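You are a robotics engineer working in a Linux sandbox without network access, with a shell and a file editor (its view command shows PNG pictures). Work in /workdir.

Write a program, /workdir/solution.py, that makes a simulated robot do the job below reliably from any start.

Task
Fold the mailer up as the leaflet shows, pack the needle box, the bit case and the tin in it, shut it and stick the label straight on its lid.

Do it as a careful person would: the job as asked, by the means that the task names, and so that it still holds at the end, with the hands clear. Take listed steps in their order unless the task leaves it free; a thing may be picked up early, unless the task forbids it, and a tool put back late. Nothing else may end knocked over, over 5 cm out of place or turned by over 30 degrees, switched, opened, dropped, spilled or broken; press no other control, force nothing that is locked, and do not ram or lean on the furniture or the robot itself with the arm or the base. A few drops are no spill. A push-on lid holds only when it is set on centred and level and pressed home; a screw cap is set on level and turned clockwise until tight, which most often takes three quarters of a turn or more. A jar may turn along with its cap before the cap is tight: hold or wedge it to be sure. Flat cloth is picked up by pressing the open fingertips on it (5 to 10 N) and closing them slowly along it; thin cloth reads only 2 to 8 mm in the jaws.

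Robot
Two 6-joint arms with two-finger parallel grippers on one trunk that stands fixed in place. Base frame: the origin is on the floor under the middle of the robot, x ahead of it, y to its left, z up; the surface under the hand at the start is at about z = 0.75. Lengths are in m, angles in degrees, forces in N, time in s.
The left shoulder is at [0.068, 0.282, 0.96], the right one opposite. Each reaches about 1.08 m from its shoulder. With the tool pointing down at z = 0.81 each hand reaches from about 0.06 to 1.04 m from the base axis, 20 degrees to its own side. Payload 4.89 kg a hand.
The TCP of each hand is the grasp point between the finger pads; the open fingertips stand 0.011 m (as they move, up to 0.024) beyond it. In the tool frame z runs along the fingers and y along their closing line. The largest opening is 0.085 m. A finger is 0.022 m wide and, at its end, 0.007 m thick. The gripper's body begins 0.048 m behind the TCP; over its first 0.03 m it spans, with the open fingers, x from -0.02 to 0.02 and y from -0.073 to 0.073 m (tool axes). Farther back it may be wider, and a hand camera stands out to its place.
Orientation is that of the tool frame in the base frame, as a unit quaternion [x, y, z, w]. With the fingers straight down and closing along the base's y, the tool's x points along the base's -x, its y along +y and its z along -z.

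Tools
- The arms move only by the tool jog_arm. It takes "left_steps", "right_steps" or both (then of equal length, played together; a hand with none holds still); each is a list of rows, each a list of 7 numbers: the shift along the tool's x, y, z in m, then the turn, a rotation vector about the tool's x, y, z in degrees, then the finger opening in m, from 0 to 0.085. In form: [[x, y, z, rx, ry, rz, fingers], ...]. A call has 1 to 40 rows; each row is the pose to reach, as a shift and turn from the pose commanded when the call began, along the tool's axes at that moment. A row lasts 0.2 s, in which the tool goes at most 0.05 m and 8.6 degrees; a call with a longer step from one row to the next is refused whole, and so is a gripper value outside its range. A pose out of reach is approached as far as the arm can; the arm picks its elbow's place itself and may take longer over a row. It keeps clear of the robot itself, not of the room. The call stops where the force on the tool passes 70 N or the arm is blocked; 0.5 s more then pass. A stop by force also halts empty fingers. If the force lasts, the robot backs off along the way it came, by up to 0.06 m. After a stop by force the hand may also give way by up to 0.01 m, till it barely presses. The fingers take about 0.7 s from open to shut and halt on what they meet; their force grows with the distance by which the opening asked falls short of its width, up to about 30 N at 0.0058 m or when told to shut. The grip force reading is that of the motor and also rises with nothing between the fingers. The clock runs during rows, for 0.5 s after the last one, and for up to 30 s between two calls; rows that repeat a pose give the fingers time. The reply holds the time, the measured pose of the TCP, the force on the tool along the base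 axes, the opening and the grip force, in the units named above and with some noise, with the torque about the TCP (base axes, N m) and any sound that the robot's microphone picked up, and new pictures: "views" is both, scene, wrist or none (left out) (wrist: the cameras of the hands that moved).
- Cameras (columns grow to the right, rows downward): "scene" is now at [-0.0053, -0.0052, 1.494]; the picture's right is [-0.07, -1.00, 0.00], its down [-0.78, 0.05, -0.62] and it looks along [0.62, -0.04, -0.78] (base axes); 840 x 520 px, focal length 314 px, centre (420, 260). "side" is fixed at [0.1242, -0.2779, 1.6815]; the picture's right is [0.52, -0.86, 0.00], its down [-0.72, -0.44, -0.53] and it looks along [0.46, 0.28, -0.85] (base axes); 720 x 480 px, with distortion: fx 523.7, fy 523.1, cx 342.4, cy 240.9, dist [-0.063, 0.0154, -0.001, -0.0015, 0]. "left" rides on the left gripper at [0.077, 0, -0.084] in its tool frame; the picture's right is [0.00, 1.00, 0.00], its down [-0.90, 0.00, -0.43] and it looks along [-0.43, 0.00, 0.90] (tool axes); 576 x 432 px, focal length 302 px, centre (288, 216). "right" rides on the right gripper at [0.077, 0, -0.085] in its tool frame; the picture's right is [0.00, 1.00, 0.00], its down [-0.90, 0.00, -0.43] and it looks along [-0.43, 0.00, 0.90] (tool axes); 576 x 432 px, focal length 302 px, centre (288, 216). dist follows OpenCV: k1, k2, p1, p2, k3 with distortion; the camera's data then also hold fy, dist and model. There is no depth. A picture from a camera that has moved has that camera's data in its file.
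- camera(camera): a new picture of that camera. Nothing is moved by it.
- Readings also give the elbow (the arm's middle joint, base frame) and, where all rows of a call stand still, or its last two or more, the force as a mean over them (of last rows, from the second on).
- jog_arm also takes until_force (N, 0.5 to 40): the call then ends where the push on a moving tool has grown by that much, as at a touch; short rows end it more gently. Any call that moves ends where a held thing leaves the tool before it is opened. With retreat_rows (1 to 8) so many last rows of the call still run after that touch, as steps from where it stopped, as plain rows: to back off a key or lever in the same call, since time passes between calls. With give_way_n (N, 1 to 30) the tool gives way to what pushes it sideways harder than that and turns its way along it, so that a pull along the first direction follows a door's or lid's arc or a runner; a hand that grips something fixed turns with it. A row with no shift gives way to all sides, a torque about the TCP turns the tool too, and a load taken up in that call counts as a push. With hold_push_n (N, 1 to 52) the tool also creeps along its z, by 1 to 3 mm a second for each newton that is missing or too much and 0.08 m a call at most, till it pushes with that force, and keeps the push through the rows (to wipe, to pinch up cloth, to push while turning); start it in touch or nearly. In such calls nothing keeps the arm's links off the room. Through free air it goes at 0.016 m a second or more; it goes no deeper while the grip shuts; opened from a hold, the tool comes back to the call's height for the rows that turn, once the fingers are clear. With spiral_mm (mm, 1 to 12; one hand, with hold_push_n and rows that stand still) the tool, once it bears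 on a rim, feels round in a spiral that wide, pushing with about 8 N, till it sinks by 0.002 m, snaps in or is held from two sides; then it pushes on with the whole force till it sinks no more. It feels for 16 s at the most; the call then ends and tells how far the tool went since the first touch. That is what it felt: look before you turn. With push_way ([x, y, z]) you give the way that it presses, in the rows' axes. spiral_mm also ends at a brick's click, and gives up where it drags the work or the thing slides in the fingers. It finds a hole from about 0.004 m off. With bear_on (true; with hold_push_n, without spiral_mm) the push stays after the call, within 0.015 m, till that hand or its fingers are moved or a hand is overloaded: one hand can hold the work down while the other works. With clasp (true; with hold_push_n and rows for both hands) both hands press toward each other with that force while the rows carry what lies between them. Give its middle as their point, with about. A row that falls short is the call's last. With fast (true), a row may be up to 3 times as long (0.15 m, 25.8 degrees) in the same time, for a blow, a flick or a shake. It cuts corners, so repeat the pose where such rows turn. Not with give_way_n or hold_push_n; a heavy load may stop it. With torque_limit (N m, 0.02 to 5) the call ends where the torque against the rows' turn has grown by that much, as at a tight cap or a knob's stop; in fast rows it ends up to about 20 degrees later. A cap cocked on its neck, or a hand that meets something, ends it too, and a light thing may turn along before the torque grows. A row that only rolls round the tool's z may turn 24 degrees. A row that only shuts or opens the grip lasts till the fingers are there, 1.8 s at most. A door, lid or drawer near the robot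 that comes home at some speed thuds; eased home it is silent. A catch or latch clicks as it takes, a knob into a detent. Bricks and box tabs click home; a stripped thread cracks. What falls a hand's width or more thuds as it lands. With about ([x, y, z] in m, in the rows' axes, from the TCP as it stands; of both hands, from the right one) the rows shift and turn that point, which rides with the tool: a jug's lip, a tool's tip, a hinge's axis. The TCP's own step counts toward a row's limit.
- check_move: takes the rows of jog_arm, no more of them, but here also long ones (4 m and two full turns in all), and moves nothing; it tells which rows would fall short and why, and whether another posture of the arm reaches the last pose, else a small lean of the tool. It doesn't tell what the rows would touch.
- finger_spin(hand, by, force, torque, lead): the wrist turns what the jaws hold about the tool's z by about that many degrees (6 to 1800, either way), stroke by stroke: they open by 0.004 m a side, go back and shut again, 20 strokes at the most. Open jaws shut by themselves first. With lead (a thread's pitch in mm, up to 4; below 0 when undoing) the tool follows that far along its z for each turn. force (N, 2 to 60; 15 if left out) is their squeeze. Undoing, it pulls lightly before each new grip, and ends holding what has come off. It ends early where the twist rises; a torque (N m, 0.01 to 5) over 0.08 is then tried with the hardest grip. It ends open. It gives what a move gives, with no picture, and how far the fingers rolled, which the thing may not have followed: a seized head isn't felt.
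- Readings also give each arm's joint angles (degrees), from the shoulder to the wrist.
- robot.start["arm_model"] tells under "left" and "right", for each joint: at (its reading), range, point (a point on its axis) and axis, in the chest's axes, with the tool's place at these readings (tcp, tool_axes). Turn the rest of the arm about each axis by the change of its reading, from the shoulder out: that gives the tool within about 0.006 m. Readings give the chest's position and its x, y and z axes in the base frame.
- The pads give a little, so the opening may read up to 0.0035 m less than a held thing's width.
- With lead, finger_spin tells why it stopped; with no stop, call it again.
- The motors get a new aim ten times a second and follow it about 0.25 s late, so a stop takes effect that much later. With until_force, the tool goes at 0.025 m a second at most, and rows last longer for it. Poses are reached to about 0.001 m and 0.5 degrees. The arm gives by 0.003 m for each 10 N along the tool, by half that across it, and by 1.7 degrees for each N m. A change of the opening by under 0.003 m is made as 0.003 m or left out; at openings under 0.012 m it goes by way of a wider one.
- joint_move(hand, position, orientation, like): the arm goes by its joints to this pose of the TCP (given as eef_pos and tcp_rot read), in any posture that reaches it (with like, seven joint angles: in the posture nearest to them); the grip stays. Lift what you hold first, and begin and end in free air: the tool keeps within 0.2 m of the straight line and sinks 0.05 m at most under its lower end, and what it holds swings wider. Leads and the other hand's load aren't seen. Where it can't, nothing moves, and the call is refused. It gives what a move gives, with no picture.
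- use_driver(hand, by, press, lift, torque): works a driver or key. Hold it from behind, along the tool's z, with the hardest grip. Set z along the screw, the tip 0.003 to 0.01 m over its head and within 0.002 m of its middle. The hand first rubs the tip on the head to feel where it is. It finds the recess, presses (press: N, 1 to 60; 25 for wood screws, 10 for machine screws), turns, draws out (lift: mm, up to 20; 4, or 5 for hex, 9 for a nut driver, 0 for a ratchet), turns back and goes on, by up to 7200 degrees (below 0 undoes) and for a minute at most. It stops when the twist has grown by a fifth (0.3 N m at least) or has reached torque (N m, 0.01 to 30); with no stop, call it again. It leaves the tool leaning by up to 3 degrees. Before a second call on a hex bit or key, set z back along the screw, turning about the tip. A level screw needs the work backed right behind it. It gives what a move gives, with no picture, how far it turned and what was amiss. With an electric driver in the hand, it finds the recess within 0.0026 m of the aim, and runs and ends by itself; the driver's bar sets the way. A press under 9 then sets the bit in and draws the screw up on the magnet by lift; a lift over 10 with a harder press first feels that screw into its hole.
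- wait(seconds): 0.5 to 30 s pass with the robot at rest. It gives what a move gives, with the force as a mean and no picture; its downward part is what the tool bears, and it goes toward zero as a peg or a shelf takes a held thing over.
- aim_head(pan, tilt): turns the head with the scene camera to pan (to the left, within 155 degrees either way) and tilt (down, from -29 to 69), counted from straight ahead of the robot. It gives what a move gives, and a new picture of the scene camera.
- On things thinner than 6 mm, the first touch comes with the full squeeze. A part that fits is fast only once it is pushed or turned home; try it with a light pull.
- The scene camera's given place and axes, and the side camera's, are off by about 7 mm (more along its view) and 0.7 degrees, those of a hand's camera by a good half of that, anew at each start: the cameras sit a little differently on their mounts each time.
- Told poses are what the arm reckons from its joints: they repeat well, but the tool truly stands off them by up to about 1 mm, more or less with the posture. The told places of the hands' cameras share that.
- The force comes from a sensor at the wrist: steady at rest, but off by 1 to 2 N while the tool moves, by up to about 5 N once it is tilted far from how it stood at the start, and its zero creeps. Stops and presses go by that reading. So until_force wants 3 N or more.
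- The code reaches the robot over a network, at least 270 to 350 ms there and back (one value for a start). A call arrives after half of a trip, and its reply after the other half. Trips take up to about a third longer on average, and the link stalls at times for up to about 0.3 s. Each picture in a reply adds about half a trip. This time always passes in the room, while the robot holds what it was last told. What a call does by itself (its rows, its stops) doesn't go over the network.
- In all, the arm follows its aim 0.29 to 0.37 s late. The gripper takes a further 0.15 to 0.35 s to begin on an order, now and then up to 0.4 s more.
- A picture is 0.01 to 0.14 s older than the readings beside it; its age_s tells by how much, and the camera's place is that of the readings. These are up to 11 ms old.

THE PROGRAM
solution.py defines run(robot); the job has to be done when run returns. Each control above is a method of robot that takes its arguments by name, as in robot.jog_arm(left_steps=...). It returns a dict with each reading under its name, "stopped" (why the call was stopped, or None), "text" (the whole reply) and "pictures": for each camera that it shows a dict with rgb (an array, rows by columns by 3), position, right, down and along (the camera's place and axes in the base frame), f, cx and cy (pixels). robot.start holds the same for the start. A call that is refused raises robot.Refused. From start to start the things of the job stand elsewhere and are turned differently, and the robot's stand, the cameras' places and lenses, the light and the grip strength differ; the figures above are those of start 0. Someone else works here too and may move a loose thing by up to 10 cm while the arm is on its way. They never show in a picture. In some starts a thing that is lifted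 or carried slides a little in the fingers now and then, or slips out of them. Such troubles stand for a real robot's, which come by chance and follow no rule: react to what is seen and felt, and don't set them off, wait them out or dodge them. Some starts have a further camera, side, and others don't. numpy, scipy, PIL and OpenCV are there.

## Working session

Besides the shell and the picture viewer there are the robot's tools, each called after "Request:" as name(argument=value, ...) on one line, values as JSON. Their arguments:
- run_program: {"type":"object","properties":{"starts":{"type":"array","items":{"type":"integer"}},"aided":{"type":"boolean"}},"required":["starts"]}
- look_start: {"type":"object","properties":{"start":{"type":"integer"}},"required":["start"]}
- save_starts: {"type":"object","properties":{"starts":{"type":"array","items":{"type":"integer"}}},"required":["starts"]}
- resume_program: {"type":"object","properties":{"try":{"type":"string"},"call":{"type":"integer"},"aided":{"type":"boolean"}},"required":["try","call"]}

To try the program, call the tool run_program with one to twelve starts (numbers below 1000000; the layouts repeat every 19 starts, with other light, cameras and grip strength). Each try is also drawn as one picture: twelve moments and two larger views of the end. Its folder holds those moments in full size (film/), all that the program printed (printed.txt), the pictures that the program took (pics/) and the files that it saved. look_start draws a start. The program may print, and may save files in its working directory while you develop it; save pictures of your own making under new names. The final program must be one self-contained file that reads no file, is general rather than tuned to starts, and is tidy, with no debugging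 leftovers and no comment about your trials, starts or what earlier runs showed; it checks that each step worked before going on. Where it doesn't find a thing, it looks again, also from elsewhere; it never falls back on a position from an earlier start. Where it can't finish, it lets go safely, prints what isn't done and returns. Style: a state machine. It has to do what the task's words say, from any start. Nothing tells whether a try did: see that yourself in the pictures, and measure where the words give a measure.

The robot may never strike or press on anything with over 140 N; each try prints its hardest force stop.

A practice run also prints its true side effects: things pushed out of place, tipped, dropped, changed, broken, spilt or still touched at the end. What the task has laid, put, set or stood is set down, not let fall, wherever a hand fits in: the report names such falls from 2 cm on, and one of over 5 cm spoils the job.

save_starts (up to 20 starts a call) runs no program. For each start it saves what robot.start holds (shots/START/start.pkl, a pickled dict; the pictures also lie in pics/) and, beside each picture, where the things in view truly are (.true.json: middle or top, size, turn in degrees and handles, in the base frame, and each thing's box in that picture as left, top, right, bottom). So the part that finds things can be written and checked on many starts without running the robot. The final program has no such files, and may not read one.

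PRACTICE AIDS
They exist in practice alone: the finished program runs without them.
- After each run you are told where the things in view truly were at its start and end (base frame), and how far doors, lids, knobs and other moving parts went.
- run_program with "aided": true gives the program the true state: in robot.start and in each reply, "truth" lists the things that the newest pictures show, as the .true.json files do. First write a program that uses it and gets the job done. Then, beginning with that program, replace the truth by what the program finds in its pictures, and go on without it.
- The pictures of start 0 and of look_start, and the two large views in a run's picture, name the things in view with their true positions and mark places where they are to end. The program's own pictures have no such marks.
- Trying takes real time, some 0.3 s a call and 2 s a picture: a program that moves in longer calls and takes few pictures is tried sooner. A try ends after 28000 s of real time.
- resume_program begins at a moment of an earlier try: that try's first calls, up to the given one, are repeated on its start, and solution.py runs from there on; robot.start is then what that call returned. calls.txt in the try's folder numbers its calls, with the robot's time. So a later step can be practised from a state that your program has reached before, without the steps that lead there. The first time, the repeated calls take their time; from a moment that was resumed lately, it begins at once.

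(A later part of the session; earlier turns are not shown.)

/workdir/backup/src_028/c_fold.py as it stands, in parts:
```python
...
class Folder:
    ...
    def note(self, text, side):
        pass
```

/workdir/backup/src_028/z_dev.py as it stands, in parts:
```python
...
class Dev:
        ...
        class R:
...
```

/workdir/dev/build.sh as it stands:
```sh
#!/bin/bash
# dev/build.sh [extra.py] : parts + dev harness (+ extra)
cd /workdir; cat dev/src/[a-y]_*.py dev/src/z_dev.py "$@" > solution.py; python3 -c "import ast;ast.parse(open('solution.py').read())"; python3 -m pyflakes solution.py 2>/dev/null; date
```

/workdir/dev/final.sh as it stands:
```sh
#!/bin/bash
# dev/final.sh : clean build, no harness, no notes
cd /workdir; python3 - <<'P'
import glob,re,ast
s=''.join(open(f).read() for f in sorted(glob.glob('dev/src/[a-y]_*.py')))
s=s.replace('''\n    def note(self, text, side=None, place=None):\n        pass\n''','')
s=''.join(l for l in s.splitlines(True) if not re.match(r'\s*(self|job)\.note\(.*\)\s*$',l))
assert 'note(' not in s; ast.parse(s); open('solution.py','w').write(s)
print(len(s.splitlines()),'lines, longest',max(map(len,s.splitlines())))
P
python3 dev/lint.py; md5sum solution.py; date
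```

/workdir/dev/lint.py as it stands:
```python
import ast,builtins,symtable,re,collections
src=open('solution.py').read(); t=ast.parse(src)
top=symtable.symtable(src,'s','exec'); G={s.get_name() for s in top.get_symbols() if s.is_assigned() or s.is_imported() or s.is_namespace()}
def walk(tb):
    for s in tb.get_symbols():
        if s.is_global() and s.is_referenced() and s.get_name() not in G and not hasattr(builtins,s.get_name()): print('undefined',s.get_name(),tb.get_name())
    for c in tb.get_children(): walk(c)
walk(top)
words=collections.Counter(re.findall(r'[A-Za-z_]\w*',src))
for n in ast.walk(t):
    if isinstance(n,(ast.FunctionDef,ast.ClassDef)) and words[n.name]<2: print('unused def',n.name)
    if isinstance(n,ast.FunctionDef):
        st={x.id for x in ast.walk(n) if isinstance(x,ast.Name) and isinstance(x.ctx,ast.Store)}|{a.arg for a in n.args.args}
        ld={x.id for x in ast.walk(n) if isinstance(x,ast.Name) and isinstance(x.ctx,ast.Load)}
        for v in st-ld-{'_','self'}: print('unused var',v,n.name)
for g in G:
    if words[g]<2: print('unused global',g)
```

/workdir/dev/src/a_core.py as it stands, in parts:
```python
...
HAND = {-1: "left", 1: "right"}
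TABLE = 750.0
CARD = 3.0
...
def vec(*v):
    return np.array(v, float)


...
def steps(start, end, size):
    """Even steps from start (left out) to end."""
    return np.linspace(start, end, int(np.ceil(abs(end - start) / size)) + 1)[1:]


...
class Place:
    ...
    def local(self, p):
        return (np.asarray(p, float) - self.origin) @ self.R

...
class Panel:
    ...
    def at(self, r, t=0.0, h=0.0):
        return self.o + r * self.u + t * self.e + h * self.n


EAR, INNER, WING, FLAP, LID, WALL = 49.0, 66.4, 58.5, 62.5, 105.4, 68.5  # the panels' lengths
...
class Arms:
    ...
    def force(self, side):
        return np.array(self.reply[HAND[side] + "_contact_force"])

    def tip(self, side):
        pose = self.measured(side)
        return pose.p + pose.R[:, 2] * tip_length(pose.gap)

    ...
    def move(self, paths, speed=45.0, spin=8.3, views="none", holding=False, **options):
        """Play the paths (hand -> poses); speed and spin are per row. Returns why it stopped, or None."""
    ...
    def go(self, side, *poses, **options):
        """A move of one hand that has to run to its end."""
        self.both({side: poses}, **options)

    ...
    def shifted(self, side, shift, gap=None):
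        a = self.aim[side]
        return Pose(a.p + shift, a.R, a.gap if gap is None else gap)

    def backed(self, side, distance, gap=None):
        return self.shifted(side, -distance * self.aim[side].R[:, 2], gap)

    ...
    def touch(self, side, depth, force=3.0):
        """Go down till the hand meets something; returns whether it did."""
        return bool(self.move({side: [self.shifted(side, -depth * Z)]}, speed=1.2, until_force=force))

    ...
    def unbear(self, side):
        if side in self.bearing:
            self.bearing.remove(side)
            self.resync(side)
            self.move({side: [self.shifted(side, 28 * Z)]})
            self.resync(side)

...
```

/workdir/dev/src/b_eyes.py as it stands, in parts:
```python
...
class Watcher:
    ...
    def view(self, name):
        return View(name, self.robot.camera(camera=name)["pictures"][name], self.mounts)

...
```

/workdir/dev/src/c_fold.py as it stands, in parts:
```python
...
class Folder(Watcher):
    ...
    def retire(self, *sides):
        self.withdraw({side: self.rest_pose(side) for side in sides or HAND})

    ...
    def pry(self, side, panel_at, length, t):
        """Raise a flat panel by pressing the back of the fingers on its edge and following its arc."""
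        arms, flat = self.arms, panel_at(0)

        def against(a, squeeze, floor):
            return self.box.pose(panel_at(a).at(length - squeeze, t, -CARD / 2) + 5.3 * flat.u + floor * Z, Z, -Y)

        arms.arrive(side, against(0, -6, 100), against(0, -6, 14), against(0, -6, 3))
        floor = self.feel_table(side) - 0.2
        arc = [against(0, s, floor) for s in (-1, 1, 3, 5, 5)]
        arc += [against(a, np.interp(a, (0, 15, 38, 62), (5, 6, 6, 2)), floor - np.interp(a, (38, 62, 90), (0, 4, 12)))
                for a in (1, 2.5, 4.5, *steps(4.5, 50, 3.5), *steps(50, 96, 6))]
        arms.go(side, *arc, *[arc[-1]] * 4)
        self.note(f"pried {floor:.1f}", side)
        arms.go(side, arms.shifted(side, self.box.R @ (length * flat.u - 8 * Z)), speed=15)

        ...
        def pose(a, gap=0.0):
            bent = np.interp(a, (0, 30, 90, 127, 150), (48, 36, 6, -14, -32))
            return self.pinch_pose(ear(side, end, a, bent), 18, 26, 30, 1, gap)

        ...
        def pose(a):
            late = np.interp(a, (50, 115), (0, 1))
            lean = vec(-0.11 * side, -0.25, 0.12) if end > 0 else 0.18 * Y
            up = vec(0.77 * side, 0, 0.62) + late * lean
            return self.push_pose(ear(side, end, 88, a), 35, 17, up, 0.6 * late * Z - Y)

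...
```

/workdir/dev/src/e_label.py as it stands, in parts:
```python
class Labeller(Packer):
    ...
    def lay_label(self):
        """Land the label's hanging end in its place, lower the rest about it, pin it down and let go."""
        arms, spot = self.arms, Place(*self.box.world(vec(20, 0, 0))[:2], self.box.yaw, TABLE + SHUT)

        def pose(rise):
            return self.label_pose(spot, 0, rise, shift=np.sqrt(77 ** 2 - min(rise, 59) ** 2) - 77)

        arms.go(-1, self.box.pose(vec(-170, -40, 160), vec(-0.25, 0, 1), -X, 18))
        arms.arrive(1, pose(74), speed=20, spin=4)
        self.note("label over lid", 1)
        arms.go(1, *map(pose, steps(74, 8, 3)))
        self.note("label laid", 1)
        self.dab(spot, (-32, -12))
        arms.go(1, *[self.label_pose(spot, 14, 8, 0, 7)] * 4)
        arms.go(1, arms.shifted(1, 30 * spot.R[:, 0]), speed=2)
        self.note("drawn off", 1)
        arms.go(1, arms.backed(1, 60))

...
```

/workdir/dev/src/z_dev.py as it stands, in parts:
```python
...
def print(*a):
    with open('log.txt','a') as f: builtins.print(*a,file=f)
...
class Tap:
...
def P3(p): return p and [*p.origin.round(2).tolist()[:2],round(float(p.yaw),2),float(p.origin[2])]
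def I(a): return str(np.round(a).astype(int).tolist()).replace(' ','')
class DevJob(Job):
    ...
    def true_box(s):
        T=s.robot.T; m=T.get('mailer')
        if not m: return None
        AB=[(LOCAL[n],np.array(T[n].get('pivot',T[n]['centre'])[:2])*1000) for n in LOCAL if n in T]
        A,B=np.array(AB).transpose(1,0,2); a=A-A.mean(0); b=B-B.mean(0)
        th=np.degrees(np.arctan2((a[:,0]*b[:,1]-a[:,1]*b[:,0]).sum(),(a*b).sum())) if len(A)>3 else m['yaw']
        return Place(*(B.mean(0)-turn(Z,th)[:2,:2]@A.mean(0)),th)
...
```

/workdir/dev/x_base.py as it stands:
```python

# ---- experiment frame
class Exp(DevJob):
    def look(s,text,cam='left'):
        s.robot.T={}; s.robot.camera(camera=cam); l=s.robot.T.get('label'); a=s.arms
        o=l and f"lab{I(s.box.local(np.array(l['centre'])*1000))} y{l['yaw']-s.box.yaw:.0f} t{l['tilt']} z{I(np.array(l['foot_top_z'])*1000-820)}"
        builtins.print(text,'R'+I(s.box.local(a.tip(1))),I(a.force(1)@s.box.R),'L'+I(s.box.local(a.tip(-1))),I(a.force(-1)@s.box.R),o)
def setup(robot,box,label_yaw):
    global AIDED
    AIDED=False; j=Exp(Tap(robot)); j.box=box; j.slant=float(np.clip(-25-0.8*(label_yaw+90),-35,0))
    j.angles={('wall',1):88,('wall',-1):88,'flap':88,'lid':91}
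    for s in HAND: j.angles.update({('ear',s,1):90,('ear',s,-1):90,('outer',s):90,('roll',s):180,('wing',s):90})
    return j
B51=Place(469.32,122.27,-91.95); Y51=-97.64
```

Request:
resume_program(try="039_start61", call=150, aided=true)

```text
start 61: the program ran to its end; ended at 300 s after 21 calls; force stops 0; side effects: sk box back is still touched; sk box left back ear is still touched; picture: runs/048_start61/film.png
truly, at the start (base frame, m): mailer middle [0.556, -0.055, 0.752], turned -92.0 degrees; needle box middle [0.53, 0.261, 0.759], turned 130.0 degrees; mailer inside top [0.56, -0.055, 0.753], turned -92.0 degrees; bit case middle [0.663, 0.202, 0.758], turned 38.0 degrees; tin middle [0.766, 0.273, 0.758], turned 42.0 degrees; label middle [0.564, -0.394, 0.826], turned -69.0 degrees; mailer right outer wall middle [0.551, -0.187, 0.752], turned to 0.0 degrees (shut 90.0, open 0.0); mailer right wall top middle [0.549, -0.225, 0.752], turned to -0.0 degrees (shut 90.0, open 0.0); mailer right front ear middle [0.465, -0.17, 0.752], turned to 0.0 degrees (shut 90.0, open 0.0); mailer right back ear middle [0.638, -0.177, 0.752], turned to -0.0 degrees (shut 90.0, open 0.0); mailer right inner wall middle [0.548, -0.261, 0.752], turned to -0.0 degrees (shut 90.0, open 0.0); mailer front wall middle [0.468, -0.052, 0.752], turned to -0.0 degrees (shut 90.0, open 0.0); mailer back wall middle [0.644, -0.058, 0.752], turned to 0.0 degrees (shut 90.0, open 0.0); mailer left inner wall middle [0.564, 0.151, 0.752], turned to -0.0 degrees (shut 90.0, open 0.0); mailer right lid wing middle [0.725, -0.174, 0.751], turned to 0.0 degrees (shut 90.0, open 0.0); mailer left wall top middle [0.562, 0.115, 0.752], turned to -0.0 degrees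 (shut 90.0, open 0.0)
truly, at the end (base frame, m): mailer middle [0.519, 0.108, 0.752], turned -88.0 degrees; needle box middle [0.523, 0.529, 0.759], turned 180.0 degrees; mailer inside top [0.523, 0.108, 0.753], turned -88.0 degrees; bit case middle [0.655, 0.53, 0.758], turned 0.0 degrees; tin middle [0.763, 0.53, 0.758], turned 41.0 degrees; label middle [0.564, -0.394, 0.826], turned -69.0 degrees; mailer back wall middle [0.607, 0.112, 0.751], turned to 0.2 degrees (shut 90.0, open 0.0); mailer left back ear middle [0.602, 0.203, 0.775], turned to 97.4 degrees (shut 90.0, open 0.0); mailer lid middle [0.693, 0.115, 0.752], turned to 0.1 degrees (shut 90.0, open 0.0); mailer right back ear middle [0.61, -0.007, 0.752], turned to 1.4 degrees (shut 90.0, open 0.0); mailer left outer wall middle [0.514, 0.24, 0.752], turned to 0.2 degrees (shut 90.0, open 0.0); mailer left lid wing middle [0.688, 0.227, 0.752], turned to 0.3 degrees (shut 90.0, open 0.0); mailer left wall top middle [0.512, 0.278, 0.752], turned to 0.3 degrees (shut 90.0, open 0.0); mailer right lid wing middle [0.698, 0.003, 0.752], turned to 1.3 degrees (shut 90.0, open 0.0); mailer front wall middle [0.464, 0.106, 0.786], turned to 87.9 degrees (shut 90.0, open 0.0); mailer right outer wall middle [0.524, -0.024, 0.752], turned to 0.4 degrees (shut 90.0, open 0.0)
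truly, parts that move: mailer right outer wall turns from 90 (shut) to 0 (open) degrees: 0 at the start, 0 to 2.7 on the way, 0.4 at the end; mailer right wall top turns from 90 (shut) to 0 (open) degrees: -0 at the start, -0 to -0 on the way, 0 at the end; mailer right front ear turns from 90 (shut) to 0 (open) degrees: 0 at the start, -34.8 to 98 on the way, 5.8 at the end; mailer right back ear turns from 90 (shut) to 0 (open) degrees: -0 at the start, -0 to 2.4 on the way, 1.4 at the end; mailer right inner wall turns from 90 (shut) to 0 (open) degrees: -0 at the start, -0 to -0 on the way, -0 at the end; mailer front wall turns from 90 (shut) to 0 (open) degrees: -0 at the start, -0 to 148.4 on the way, 87.9 at the end; mailer back wall turns from 90 (shut) to 0 (open) degrees: 0 at the start, -0.2 to 0.8 on the way, 0.2 at the end; mailer left inner wall turns from 90 (shut) to 0 (open) degrees: -0 at the start, -0 to 0.1 on the way, 0 at the end
[518.96, 107.94, -87.76, 750.0] -0.41673234521676933 [-155,80,0]
16 32 [-142,81,25] [-14,-2,7] [2,-6,40] 30.7 None
21 50 [-134,81,36] [-10,-3,8] [2,-6,40] 46.8 None
23 62 [-127,81,41] [-8,-3,10] [2,-5,39] 57.4 None
24 67 [-123,81,43] [-9,-3,14] [2,-5,40] 62.7 None
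25 73 [-118,81,45] [-8,-4,16] [2,-5,40] 68.7 None
26 79 [-114,81,47] [-8,-6,20] [2,-5,39] 74.0 None
27 84 [-108,81,48] [-6,-7,24] [2,-5,39] 80.6 None
28 90 [-101,81,45] [-2,-6,21] [2,-5,39] 91.1 None
29 96 [-96,81,45] [0,-5,22] [2,-5,39] 97.3 None
```

```bash
cd /workdir; python3 - <<'E'
for d in ('038_start45','039_start58','039_start59'):
    L=[l.split() for l in open(f'runs/{d}/calls.txt')]
    w=[i for i,l in enumerate(L) if l[3]=='wait']
    print(d,w[:7]); i=w[5]+12
    print(' '.join(f"{l[0]}:{l[3][0]}{float(l[1])-float(p[1]):.1f}" for p,l in zip(L[i:i+48],L[i+1:i+49])))
E
```

```text
038_start45 [131, 159, 178, 183, 213, 218, 420]
232:j1.2 233:j2.9 234:j1.6 235:j1.1 236:j1.3 237:j3.7 238:c0.3 239:c0.5 240:c0.5 241:j2.6 242:j4.1 243:c0.4 244:c0.4 245:j2.4 246:j3.2 247:j1.8 248:j7.6 249:j1.9 250:j2.4 251:j2.4 252:j3.2 253:j1.2 254:j2.4 255:j1.2 256:j2.9 257:c0.4 258:c0.5 259:c0.5 260:j2.6 261:j4.1 262:c0.2 263:c0.5 264:j2.4 265:j2.1 266:j2.0 267:j7.6 268:j1.9 269:j2.2 270:j2.4 271:j3.2 272:j1.2 273:j3.9 274:j2.6 275:j1.4 276:j2.0 277:j3.8 278:j3.5 279:j6.0
039_start58 [80, 108, 126, 131, 162, 167, 363]
181:j1.4 182:j3.1 183:j2.2 184:j1.2 185:j1.3 186:j3.8 187:c0.5 188:c0.6 189:c0.6 190:j2.7 191:j4.2 192:c0.4 193:c0.6 194:j2.6 195:j2.2 196:j2.0 197:j7.7 198:j2.1 199:j2.3 200:j2.5 201:j3.3 202:j1.3 203:j3.4 204:j1.3 205:j3.7 206:c0.5 207:c0.5 208:c0.6 209:j2.6 210:j1.2 211:j4.2 212:c0.5 213:c0.6 214:j2.5 215:j2.3 216:j1.9 217:j7.7 218:j2.1 219:j2.3 220:j2.5 221:j3.3 222:j1.3 223:j3.9 224:j2.7 225:j2.4 226:j1.8 227:j3.9 228:j3.6
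039_start59 [110, 138, 156, 161, 192, 197, 377]
211:j1.2 212:j2.9 213:j1.7 214:j1.1 215:j1.3 216:j3.6 217:c0.3 218:c0.5 219:c0.4 220:j2.6 221:j4.1 222:c0.5 223:c0.5 224:j2.3 225:j2.1 226:j2.0 227:j7.7 228:j2.8 229:j2.1 230:j2.4 231:j3.2 232:j1.1 233:j3.8 234:j2.5 235:j1.4 236:j1.8 237:j3.7 238:j2.8 239:j5.0 240:j2.3 241:j2.4 242:j2.3 243:j2.3 244:j2.4 245:j2.5 246:j2.4 247:j1.7 248:j1.6 249:j1.3 250:j1.3 251:j3.6 252:c0.3 253:c0.5 254:c0.4 255:c0.8 256:c0.4 257:c0.5 258:j2.5
```

```bash
cd /workdir && cat > dev/x3.py <<'E'
def run(robot):
    global AIDED
    AIDED=False; j=Exp(Tap(robot)); a=j.arms
    j.view('scene'); j.box=j.true_box(); builtins.print(P3(j.box),I(j.box.local(a.tip(1))),I(a.force(1)@j.box.R),I(a.force(-1)@j.box.R))
    j.view('right')
E
dev/build.sh dev/x_base.py dev/x3.py
```

```text
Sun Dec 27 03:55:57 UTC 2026
```

Request:
resume_program(try="039_start58", call=197, aided=true)

```text
start 58: the program ran to its end; ended at 444 s after 2 calls; force stops 0; side effects: sk box is still touched; picture: runs/049_start58/film.png
truly, at the start (base frame, m): mailer middle [0.449, 0.074, 0.752], turned -94.0 degrees; needle box middle [0.446, 0.512, 0.759], turned 84.0 degrees; mailer inside top [0.453, 0.074, 0.753], turned -94.0 degrees; bit case middle [0.501, 0.411, 0.758], turned -122.0 degrees; tin middle [0.625, 0.321, 0.758], turned 17.0 degrees; label middle [0.529, -0.23, 0.826], turned -115.0 degrees; mailer right back ear middle [0.527, -0.051, 0.752], turned to -0.0 degrees (shut 90.0, open 0.0); mailer right lid wing middle [0.614, -0.05, 0.751], turned to 0.0 degrees (shut 90.0, open 0.0); mailer right outer wall middle [0.439, -0.058, 0.752], turned to 0.0 degrees (shut 90.0, open 0.0); mailer right wall top middle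 [0.437, -0.095, 0.752], turned to -0.0 degrees (shut 90.0, open 0.0); mailer right inner wall middle [0.434, -0.132, 0.752], turned to -0.0 degrees (shut 90.0, open 0.0); label feeder middle [0.584, -0.256, 0.787], turned -115.0 degrees; mailer back wall middle [0.537, 0.068, 0.752], turned to 0.0 degrees (shut 90.0, open 0.0); mailer lid middle [0.623, 0.062, 0.751], turned to 0.0 degrees (shut 90.0, open 0.0); mailer tuck flap middle [0.705, 0.056, 0.751], turned to 0.0 degrees (shut 90.0, open 0.0); mailer right front ear middle [0.354, -0.038, 0.752], turned to 0.0 degrees (shut 90.0, open 0.0)
truly, at the end (base frame, m): mailer middle [0.464, 0.126, 0.751], turned -92.0 degrees; needle box middle [0.446, 0.512, 0.759], turned 84.0 degrees; mailer inside top [0.468, 0.126, 0.753], turned -92.0 degrees; bit case middle [0.556, 0.536, 0.758], turned 180.0 degrees; tin middle [0.672, 0.536, 0.758], turned 17.0 degrees; label middle [0.529, -0.23, 0.826], turned -115.0 degrees; mailer left front ear middle [0.436, 0.222, 0.785], turned to 90.0 degrees (shut 90.0, open 0.0); mailer front wall middle [0.409, 0.128, 0.785], turned to 88.5 degrees (shut 90.0, open 0.0); mailer left back ear middle [0.499, 0.22, 0.785], turned to 89.8 degrees (shut 90.0, open 0.0); mailer back wall middle [0.519, 0.124, 0.786], turned to 87.3 degrees (shut 90.0, open 0.0); mailer right wall top middle [0.457, -0.044, 0.752], turned to -0.0 degrees (shut 90.0, open 0.0); mailer right inner wall middle [0.456, -0.08, 0.752], turned to 0.0 degrees (shut 90.0, open 0.0); mailer right outer wall middle [0.458, -0.006, 0.752], turned to 0.0 degrees (shut 90.0, open 0.0); mailer right lid wing middle [0.519, 0.012, 0.872], turned to 1.0 degrees (shut 90.0, open 0.0); mailer right front ear middle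 [0.429, 0.033, 0.785], turned to 90.5 degrees (shut 90.0, open 0.0); mailer right back ear middle [0.491, 0.03, 0.785], turned to 89.9 degrees (shut 90.0, open 0.0)
truly, parts that move: mailer right back ear turns from 90 (shut) to 0 (open) degrees: -0 at the start, -13 to 158.7 on the way, 89.9 at the end; mailer right lid wing turns from 90 (shut) to 0 (open) degrees: 0 at the start, 0 to 1.4 on the way, 1 at the end; mailer right outer wall turns from 90 (shut) to 0 (open) degrees: 0 at the start, 0 to 1.6 on the way, 0 at the end; mailer right wall top turns from 90 (shut) to 0 (open) degrees: -0 at the start, -0 to 0.2 on the way, -0 at the end; mailer right inner wall turns from 90 (shut) to 0 (open) degrees: -0 at the start, -0.1 to -0 on the way, 0 at the end; mailer back wall turns from 90 (shut) to 0 (open) degrees: 0 at the start, -0.1 to 147.9 on the way, 87.3 at the end; mailer lid turns from 90 (shut) to 0 (open) degrees: 0 at the start, -0.1 to 0.2 on the way, -0.1 at the end; mailer tuck flap turns from 90 (shut) to 0 (open) degrees: 0 at the start, 0 to 0 on the way, 0 at the end
[463.96, 126.06, -92.24, 750.0] [171,-1,58] [0,0,1] [-3,-6,39]
```

```bash
cd /workdir; cat > dev/x3.py <<'E'
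def run(robot):
    global AIDED
    AIDED=False; j=Exp(Tap(robot)); a=j.arms
    j.view('scene'); j.box=j.true_box(); builtins.print(P3(j.box),*[(j.box.local(a.tip(s)).round(1).tolist(),I(a.force(s)@j.box.R)) for s in HAND],robot.start['text'][:600])
    j.view('right'); j.view('left')
E
dev/build.sh dev/x_base.py dev/x3.py
```

```text
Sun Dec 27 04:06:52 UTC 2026
```

Request:
resume_program(try="039_start54", call=70, aided=true)

```text
start 54: the program ran to its end; ended at 119 s after 3 calls; force stops 1, the hardest at 70 N; side effects: sk box right front ear is still touched; sk box right side is still touched; picture: runs/050_start54/film.png
truly, at the start (base frame, m): mailer middle [0.54, -0.085, 0.752], turned -95.0 degrees; needle box middle [0.489, 0.248, 0.759], turned -67.0 degrees; mailer inside top [0.544, -0.085, 0.753], turned -95.0 degrees; bit case middle [0.656, 0.175, 0.758], turned 102.0 degrees; tin middle [0.678, 0.311, 0.758], turned 72.0 degrees; label middle [0.654, -0.323, 0.826], turned -89.0 degrees; label feeder middle [0.715, -0.322, 0.787], turned -89.0 degrees; mailer right back ear middle [0.616, -0.211, 0.752], turned to -0.0 degrees (shut 90.0, open 0.0); mailer right lid wing middle [0.704, -0.212, 0.751], turned to 0.0 degrees (shut 90.0, open 0.0); mailer right outer wall middle [0.528, -0.217, 0.752], turned to 0.0 degrees (shut 90.0, open 0.0); mailer back wall middle [0.628, -0.093, 0.752], turned to 0.0 degrees (shut 90.0, open 0.0); mailer lid middle [0.714, -0.1, 0.751], turned to 0.0 degrees (shut 90.0, open 0.0); mailer right wall top middle [0.525, -0.254, 0.752], turned to -0.0 degrees (shut 90.0, open 0.0); mailer right inner wall middle [0.522, -0.291, 0.752], turned to -0.0 degrees (shut 90.0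, open 0.0); mailer tuck flap middle [0.796, -0.107, 0.751], turned to 0.0 degrees (shut 90.0, open 0.0); mailer left inner wall middle [0.558, 0.121, 0.752], turned to -0.0 degrees (shut 90.0, open 0.0)
truly, at the end (base frame, m): mailer middle [0.54, -0.038, 0.752], turned -90.0 degrees; needle box middle [0.486, 0.531, 0.759], turned 0.0 degrees; mailer inside top [0.544, -0.038, 0.753], turned -90.0 degrees; bit case middle [0.788, 0.531, 0.758], turned 180.0 degrees; tin middle [0.675, 0.529, 0.758], turned 71.0 degrees; label middle [0.654, -0.323, 0.826], turned -89.0 degrees; mailer right front ear middle [0.453, -0.157, 0.752], turned to -0.0 degrees (shut 90.0, open 0.0); mailer left back ear middle [0.626, 0.081, 0.752], turned to 0.4 degrees (shut 90.0, open 0.0); mailer right outer wall middle [0.54, -0.171, 0.752], turned to -0.0 degrees (shut 90.0, open 0.0); mailer left outer wall middle [0.539, 0.094, 0.752], turned to -0.0 degrees (shut 90.0, open 0.0); mailer left wall top middle [0.539, 0.132, 0.752], turned to 0.0 degrees (shut 90.0, open 0.0); mailer right wall top middle [0.54, -0.208, 0.752], turned to 0.1 degrees (shut 90.0, open 0.0); mailer left inner wall middle [0.539, 0.168, 0.752], turned to 0.0 degrees (shut 90.0, open 0.0); mailer left lid wing middle [0.714, 0.074, 0.752], turned to 0.1 degrees (shut 90.0, open 0.0); mailer front wall middle [0.452, -0.038, 0.752], turned to 0.0 degrees (shut 90.0, open 0.0); mailer right inner wall middle [0.54, -0.245, 0.752], turned to -0.0 degrees (shut 90.0, open 0.0)
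truly, parts that move: mailer right back ear turns from 90 (shut) to 0 (open) degrees: -0 at the start, -0 to -0 on the way, -0 at the end; mailer right lid wing turns from 90 (shut) to 0 (open) degrees: 0 at the start, 0 to 0 on the way, 0 at the end; mailer right outer wall turns from 90 (shut) to 0 (open) degrees: 0 at the start, 0 to 0 on the way, -0 at the end; mailer back wall turns from 90 (shut) to 0 (open) degrees: 0 at the start, 0 to 0 on the way, -0 at the end; mailer lid turns from 90 (shut) to 0 (open) degrees: 0 at the start, 0 to 0 on the way, 0 at the end; mailer right wall top turns from 90 (shut) to 0 (open) degrees: -0 at the start, -0 to 0.1 on the way, 0.1 at the end; mailer right inner wall turns from 90 (shut) to 0 (open) degrees: -0 at the start, -0 to -0 on the way, -0 at the end; mailer tuck flap turns from 90 (shut) to 0 (open) degrees: 0 at the start, 0 to 0 on the way, 0 at the end
[540.0, -38.26, -90.04, 750.0] ([-144.9, 75.9, 3.7], '[1,-1,0]') ([97.3, -63.1, 3.5], '[-3,2,6]') clock: 117.5
left_eef_pos: [0.6156, 0.1073, 0.7777]
left_tcp_rot: [0.002, 1.0, -0.015, 0.009]
left_contact_force: [-0.7, -0.5, -0.1]
left_ft_torque: [0.04, -0.11, 0.02]
left_finger_gap: 0.0264
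left_gripper_force: 0.1
left_joint angles: [16.7, 35.9, 0.0, 101.2, 138.5, 88.6, 16.5]
left_elbow: [0.2968, 0.3419, 1.304]
right_eef_pos: [0.4771, -0.1368, 0.7776]
right_tcp_rot: [-0.03, 0.999, 0.027, -0.004]
right_contact_force: [1.8, 3.4, 6.5]
right_ft_torque: [-0.12, -0.1, 0.06]
right_finger_gap: 0.0244
right_gripper_force: 0.1
right_joint angles: [17.3, 23.6, 0.0, 124.0, 148.0, 87.0, 13.9]
right_elbo
```

```bash
cd /workdir; python3 - <<'E'
from PIL import Image
import glob
fs=sorted(glob.glob('runs/045_start51/pics/*_left.png')); fs=[fs[i] for i in (0,2,4,5,10,12)]
o=Image.new('RGB',(1350,900))
for i,f in enumerate(fs): o.paste(Image.open(f).rotate(180).crop((198,50,378,240)).resize((450,450),Image.LANCZOS),(450*(i%3),450*(i//3)))
o.save('/tmp/m.png'); print(fs)
E
```

```text
['runs/045_start51/pics/520_left.png', 'runs/045_start51/pics/524_left.png', 'runs/045_start51/pics/528_left.png', 'runs/045_start51/pics/530_left.png', 'runs/045_start51/pics/540_left.png', 'runs/045_start51/pics/544_left.png']
```

View /tmp/m.png

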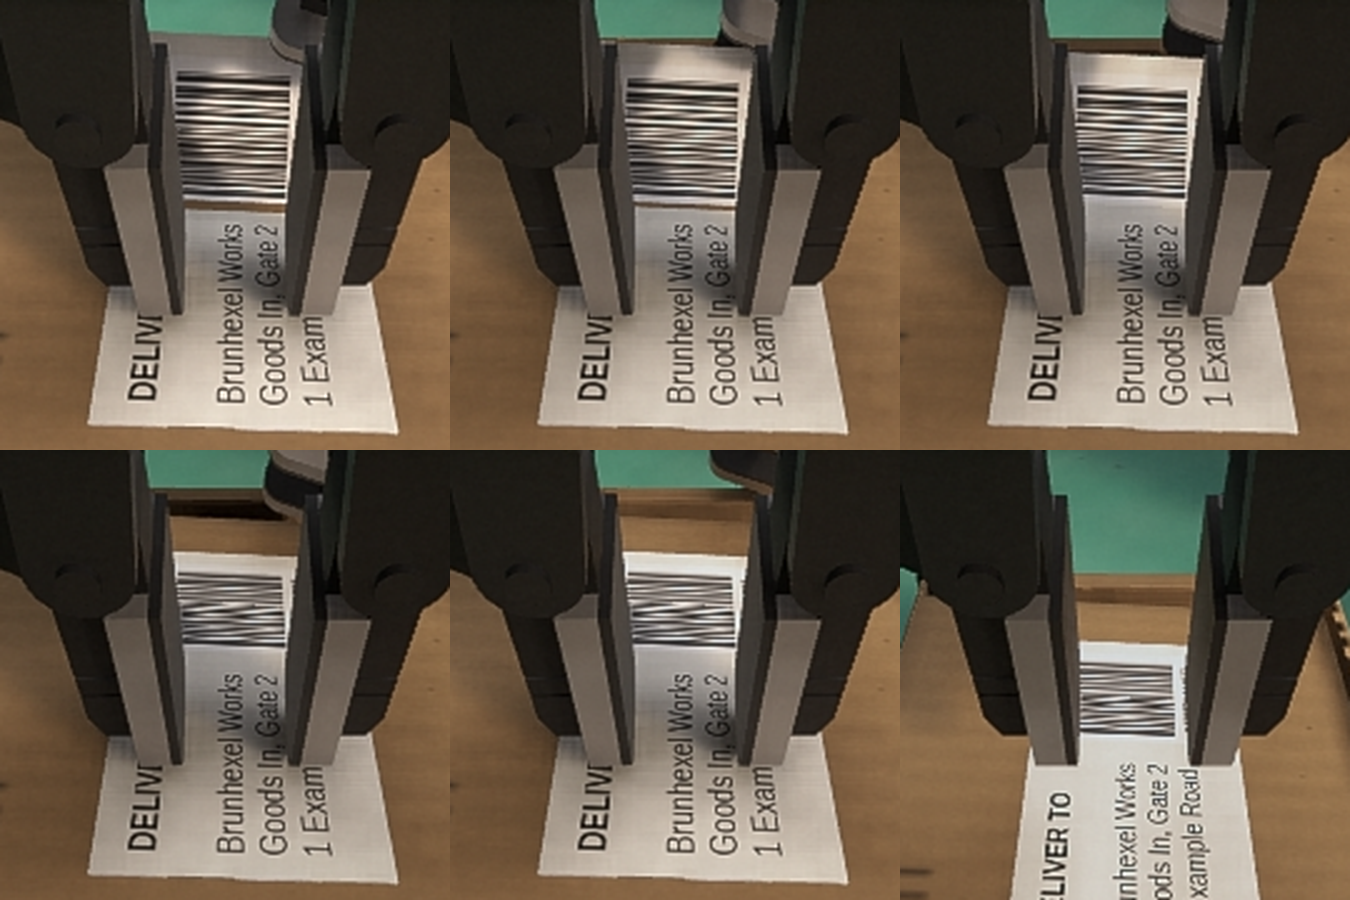

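```bash
cd /workdir && cat > dev/x1.py <<'E'
def run(robot):
    j=setup(robot,B51,Y51); a=j.arms; a.bearing.add(-1); a.aim[1]=a.aim[1]._replace(gap=14); a.aim[-1]=a.aim[-1]._replace(gap=18)
    t=a.touch(1,9); j.look(f'touch {t}')
    a.go(1,a.shifted(1,Z),speed=1); j.look('up')
    for k in range(11):
        a.go(1,a.shifted(1,(8 if k==0 else 1.6)*j.box.R[:,0]),speed=2); j.look(f'draw {8+1.6*k:.1f}')
    a.go(1,a.backed(1,60)); a.unbear(-1); j.retire(); j.look('retired','scene')
E
dev/build.sh dev/x_base.py dev/x1.py
```

```text
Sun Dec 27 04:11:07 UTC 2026
```

Request:
resume_program(try="039_start51", call=462, aided=true)

```text
start 51: the program ran to its end; ended at 969 s after 30 calls; force stops 0; side effects: none; picture: runs/051_start51/film.png
truly, at the start (base frame, m): mailer middle [0.49, -0.159, 0.752], turned -126.0 degrees; needle box middle [0.393, 0.087, 0.759], turned 7.0 degrees; mailer inside top [0.493, -0.162, 0.753], turned -126.0 degrees; bit case middle [0.557, 0.31, 0.758], turned -174.0 degrees; tin middle [0.641, 0.129, 0.758], turned 26.0 degrees; label middle [0.438, -0.462, 0.826], turned -98.0 degrees; mailer right lid wing middle [0.564, -0.353, 0.751], turned to 0.0 degrees (shut 90.0, open 0.0); mailer right back ear middle [0.489, -0.306, 0.752], turned to -0.0 degrees (shut 90.0, open 0.0); label feeder middle [0.498, -0.47, 0.787], turned -98.0 degrees; mailer lid middle [0.631, -0.263, 0.751], turned to 0.0 degrees (shut 90.0, open 0.0); mailer back wall middle [0.561, -0.211, 0.752], turned to 0.0 degrees (shut 90.0, open 0.0); mailer right outer wall middle [0.412, -0.266, 0.752], turned to 0.0 degrees (shut 90.0, open 0.0); mailer right wall top middle [0.389, -0.296, 0.752], turned to -0.0 degrees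 (shut 90.0, open 0.0); mailer tuck flap middle [0.697, -0.312, 0.751], turned to 0.0 degrees (shut 90.0, open 0.0); mailer right inner wall middle [0.368, -0.326, 0.752], turned to -0.0 degrees (shut 90.0, open 0.0); mailer left lid wing middle [0.697, -0.172, 0.751], turned to 0.0 degrees (shut 90.0, open 0.0)
truly, at the end (base frame, m): label middle [0.468, 0.101, 0.82], turned -92.0 degrees; mailer right wall top middle [0.468, 0.027, 0.82], turned to 85.3 degrees (shut 90.0, open 0.0); mailer left wall top middle [0.474, 0.217, 0.82], turned to 89.7 degrees (shut 90.0, open 0.0); mailer right outer wall middle [0.468, 0.023, 0.786], turned to 89.6 degrees (shut 90.0, open 0.0); mailer left outer wall middle [0.474, 0.22, 0.786], turned to 89.6 degrees (shut 90.0, open 0.0); mailer right lid wing middle [0.47, 0.036, 0.792], turned to 92.4 degrees (shut 90.0, open 0.0); mailer right inner wall middle [0.468, 0.03, 0.787], turned to 94.1 degrees (shut 90.0, open 0.0); mailer left inner wall middle [0.474, 0.213, 0.786], turned to 89.7 degrees (shut 90.0, open 0.0); mailer lid middle [0.471, 0.122, 0.817], turned to 91.5 degrees (shut 90.0, open 0.0); mailer front wall middle [0.417, 0.124, 0.785], turned to 89.3 degrees (shut 90.0, open 0.0); mailer tuck flap middle [0.42, 0.123, 0.784], turned to 88.1 degrees (shut 90.0, open 0.0); mailer back wall middle [0.524, 0.12, 0.786], turned to 91.0 degrees (shut 90.0, open 0.0); label feeder middle [0.498, -0.47, 0.787], turned -98.0 degrees
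truly, parts that move: mailer right lid wing turns from 90 (shut) to 0 (open) degrees: 0 at the start, 0 to 92.4 on the way, 92.4 at the end; mailer right back ear turns from 90 (shut) to 0 (open) degrees: -0 at the start, -0 to -0 on the way, -0 at the end; mailer lid turns from 90 (shut) to 0 (open) degrees: 0 at the start, 0 to 91.5 on the way, 91.5 at the end; mailer back wall turns from 90 (shut) to 0 (open) degrees: 0 at the start, 0 to 91 on the way, 91 at the end; mailer right outer wall turns from 90 (shut) to 0 (open) degrees: 0 at the start, 0 to 89.6 on the way, 89.6 at the end; mailer right wall top turns from 90 (shut) to 0 (open) degrees: -0 at the start, -0 to 85.4 on the way, 85.3 at the end; mailer tuck flap turns from 90 (shut) to 0 (open) degrees: 0 at the start, 0 to 88.1 on the way, 88.1 at the end; mailer right inner wall turns from 90 (shut) to 0 (open) degrees: -0 at the start, -0 to 94.1 on the way, 94.1 at the end
touch False R[46,-14,79] [1,-1,1] L[8,1,72] [1,-2,7] lab[19,-1,77] y-0 t3 z[-2,16]
up R[46,-15,79] [0,0,1] L[8,1,72] [0,-2,7] lab[19,-1,77] y-0 t3 z[-2,16]
draw 8.0 R[54,-15,79] [1,-1,1] L[8,1,72] [1,-2,7] lab[20,-1,75] y-0 t3 z[-2,12]
draw 9.6 R[55,-15,79] [0,-1,0] L[8,1,72] [0,-2,8] lab[20,-1,74] y-0 t3 z[-2,10]
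draw 11.2 R[56,-15,79] [1,-1,0] L[8,1,72] [1,-2,7] lab[20,-1,74] y-0 t3 z[-2,10]
draw 12.8 R[58,-14,79] [0,-1,0] L[8,1,72] [0,-2,7] lab[20,-1,73] y-0 t3 z[-2,8]
draw 14.4 R[60,-14,79] [0,-1,0] L[8,1,72] [0,-1,7] lab[21,-1,72] y-0 t3 z[-2,7]
draw 16.0 R[61,-14,79] [1,-1,0] L[8,1,72] [0,-2,7] lab[21,-1,72] y-0 t3 z[-2,6]
draw 17.6 R[63,-14,79] [1,-1,0] L[8,1,72] [1,-1,7] lab[21,-1,70] y-0 t3 z[-2,2]
draw 19.2 R[65,-14,80] [1,0,0] L[8,1,72] [1,-2,7] lab[21,-1,70] y-0 t3 z[-2,2]
draw 20.8 R[67,-14,80] [1,-1,0] L[8,1,72] [0,-2,8] lab[21,-1,70] y-0 t3 z[-2,2]
draw 22.4 R[68,-14,80] [1,-1,0] L[8,1,72] [0,-2,8] lab[21,-1,70] y-0 t3 z[-2,2]
draw 24.0 R[69,-14,80] [1,0,0] L[8,1,72] [1,-2,8] lab[21,-1,70] y-0 t3 z[-2,2]
retired R[224,-45,191] [0,-1,0] L[-225,-44,190] [1,-1,-2] lab[21,-1,70] y-0 t3 z[-2,2]
```

```bash
cd /workdir && python3 - <<'E'
p='dev/src/e_label.py'; s=open(p).read()
old='''        arms.go(1, arms.shifted(1, 30 * spot.R[:, 0]), speed=2)
'''
new='''        arms.touch(1, 10)
        self.note("finger down", 1)
        arms.go(1, *[arms.shifted(1, spot.R @ vec(x, 0, z)) for x, z in ((1, 1), (20, 1), (27, 4))], speed=1.5)
'''
assert old in s; s=s.replace(old,new)
old='''        """Land the label's hanging end in its place, lower the rest about it, pin it down and let go."""
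'''
new='''        """Land the label's hanging end in its place, lower the rest about it, pin it down and let go.

        The finger under the label is drawn out close to the lid, so that the label's end does not snap down.
        """
'''
assert old in s; s=s.replace(old,new); open(p,'w').write(s)
p='dev/src/c_fold.py'; s=open(p).read()
old='np.interp(a, (38, 62, 90), (0, 4, 12))'; assert old in s
s=s.replace(old,'np.interp(a, (38, 62, 90), (0, 4, 6))'); open(p,'w').write(s)
E
cat > dev/x2.py <<'E'
def run(robot):
    global AIDED
    AIDED=False; j=Exp(Tap(robot)); a=j.arms; a.bearing.add(1); a.aim[-1]=a.aim[-1]._replace(gap=0)
    floor=a.tip(-1)[2]-TABLE-0.2
    j.view('scene'); j.box=j.true_box()
    panel_at=partial(ear,-1,1,0); flat=panel_at(0)
    def against(an,squeeze,floor): return j.box.pose(panel_at(an).at(EAR-squeeze,27,-CARD/2)+5.3*flat.u+floor*Z,Z,-Y)
    A=[(0,s) for s in(-1,1,3,5,5)]+[(an,np.interp(an,(0,15,38,62),(5,6,6,2))) for an in(1,2.5,4.5,*steps(4.5,50,3.5),*steps(50,96,6))]
    P=[against(an,s,floor-np.interp(an,(38,62,90),(0,4,6))) for an,s in A]
    def show(st):
        j.robot.T={}; j.view('scene'); t=j.robot.T.get('mailer left back ear')
        builtins.print(I(j.box.local(a.tip(-1))),I(a.force(-1)@j.box.R),I(a.force(1)@j.box.R),t and t['now'],st and st[:40])
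    show(a.move({-1:P+[P[-1]]*4}))
    show(a.move({-1:[a.shifted(-1,j.box.R@(EAR*flat.u-8*Z))]},speed=15))
E
dev/build.sh dev/x_base.py dev/x2.py
```

```text
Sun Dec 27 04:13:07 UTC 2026
```

Request:
resume_program(try="039_start61", call=150, aided=true)

```text
start 61: the program ran to its end; ended at 289 s after 5 calls; force stops 0; side effects: sk box back is still touched; picture: runs/052_start61/film.png
truly, at the start (base frame, m): mailer middle [0.556, -0.055, 0.752], turned -92.0 degrees; needle box middle [0.53, 0.261, 0.759], turned 130.0 degrees; mailer inside top [0.56, -0.055, 0.753], turned -92.0 degrees; bit case middle [0.663, 0.202, 0.758], turned 38.0 degrees; tin middle [0.766, 0.273, 0.758], turned 42.0 degrees; label middle [0.564, -0.394, 0.826], turned -69.0 degrees; mailer right outer wall middle [0.551, -0.187, 0.752], turned to 0.0 degrees (shut 90.0, open 0.0); mailer right wall top middle [0.549, -0.225, 0.752], turned to -0.0 degrees (shut 90.0, open 0.0); mailer right front ear middle [0.465, -0.17, 0.752], turned to 0.0 degrees (shut 90.0, open 0.0); mailer right back ear middle [0.638, -0.177, 0.752], turned to -0.0 degrees (shut 90.0, open 0.0); mailer right inner wall middle [0.548, -0.261, 0.752], turned to -0.0 degrees (shut 90.0, open 0.0); mailer front wall middle [0.468, -0.052, 0.752], turned to -0.0 degrees (shut 90.0, open 0.0); mailer back wall middle [0.644, -0.058, 0.752], turned to 0.0 degrees (shut 90.0, open 0.0); mailer left inner wall middle [0.564, 0.151, 0.752], turned to -0.0 degrees (shut 90.0, open 0.0); mailer right lid wing middle [0.725, -0.174, 0.751], turned to 0.0 degrees (shut 90.0, open 0.0); mailer left wall top middle [0.562, 0.115, 0.752], turned to -0.0 degrees (shut 90.0, open 0.0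)
truly, at the end (base frame, m): mailer middle [0.519, 0.108, 0.752], turned -88.0 degrees; needle box middle [0.523, 0.529, 0.759], turned 180.0 degrees; mailer inside top [0.523, 0.108, 0.753], turned -88.0 degrees; bit case middle [0.655, 0.53, 0.758], turned 0.0 degrees; label middle [0.564, -0.394, 0.826], turned -69.0 degrees; mailer back wall middle [0.607, 0.112, 0.751], turned to 0.2 degrees (shut 90.0, open 0.0); mailer left back ear middle [0.601, 0.222, 0.77], turned to 50.6 degrees (shut 90.0, open 0.0); mailer lid middle [0.693, 0.115, 0.752], turned to 0.1 degrees (shut 90.0, open 0.0); mailer left outer wall middle [0.513, 0.24, 0.752], turned to 0.1 degrees (shut 90.0, open 0.0); mailer left wall top middle [0.512, 0.278, 0.752], turned to 0.3 degrees (shut 90.0, open 0.0); mailer right back ear middle [0.61, -0.007, 0.752], turned to 1.4 degrees (shut 90.0, open 0.0); mailer left lid wing middle [0.688, 0.227, 0.752], turned to 0.3 degrees (shut 90.0, open 0.0); mailer left inner wall middle [0.51, 0.314, 0.752], turned to 0.0 degrees (shut 90.0, open 0.0); mailer right lid wing middle [0.697, 0.003, 0.752], turned to 1.3 degrees (shut 90.0, open 0.0); mailer front wall middle [0.464, 0.106, 0.786], turned to 87.9 degrees (shut 90.0, open 0.0); mailer right outer wall middle [0.524, -0.024, 0.752], turned to 0.4 degrees (shut 90.0, open 0.0)
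truly, parts that move: mailer right outer wall turns from 90 (shut) to 0 (open) degrees: 0 at the start, 0 to 0.4 on the way, 0.4 at the end; mailer right wall top turns from 90 (shut) to 0 (open) degrees: -0 at the start, -0 to -0 on the way, -0 at the end; mailer right front ear turns from 90 (shut) to 0 (open) degrees: 0 at the start, 0 to 0 on the way, 0 at the end; mailer right back ear turns from 90 (shut) to 0 (open) degrees: -0 at the start, -0 to 1.4 on the way, 1.4 at the end; mailer right inner wall turns from 90 (shut) to 0 (open) degrees: -0 at the start, -0 to -0 on the way, -0 at the end; mailer front wall turns from 90 (shut) to 0 (open) degrees: -0 at the start, -0 to 87.9 on the way, 87.9 at the end; mailer back wall turns from 90 (shut) to 0 (open) degrees: 0 at the start, 0 to 0.2 on the way, 0.2 at the end; mailer left inner wall turns from 90 (shut) to 0 (open) degrees: -0 at the start, -0 to -0 on the way, 0 at the end
[-97,81,45] [0,0,8] [2,-6,40] 96.8 None
[-146,81,34] [0,0,0] [2,-6,41] 50.6 None
```

```bash
cd /workdir && dev/final.sh && diff backup/solution_038.py solution.py; cp solution.py backup/solution_053.py; cp -r dev/src backup/src_053
```

```text
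1314 lines, longest 120
dbf76dd8901e052cb7c53c8ee0714d1c  solution.py
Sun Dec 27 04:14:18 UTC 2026
710c710
<         arc += [against(a, np.interp(a, (0, 15, 38, 62), (5, 6, 6, 2)), floor - np.interp(a, (38, 62, 90), (0, 4, 12)))
---
>         arc += [against(a, np.interp(a, (0, 15, 38, 62), (5, 6, 6, 2)), floor - np.interp(a, (38, 62, 90), (0, 4, 6)))
1052c1052,1055
<         """Land the label's hanging end in its place, lower the rest about it, pin it down and let go."""
---
>         """Land the label's hanging end in its place, lower the rest about it, pin it down and let go.
> 
>         The finger under the label is drawn out close to the lid, so that the label's end does not snap down.
>         """
1063c1066,1067
<         arms.go(1, arms.shifted(1, 30 * spot.R[:, 0]), speed=2)
---
>         arms.touch(1, 10)
>         arms.go(1, *[arms.shifted(1, spot.R @ vec(x, 0, z)) for x, z in ((1, 1), (20, 1), (27, 4))], speed=1.5)
```

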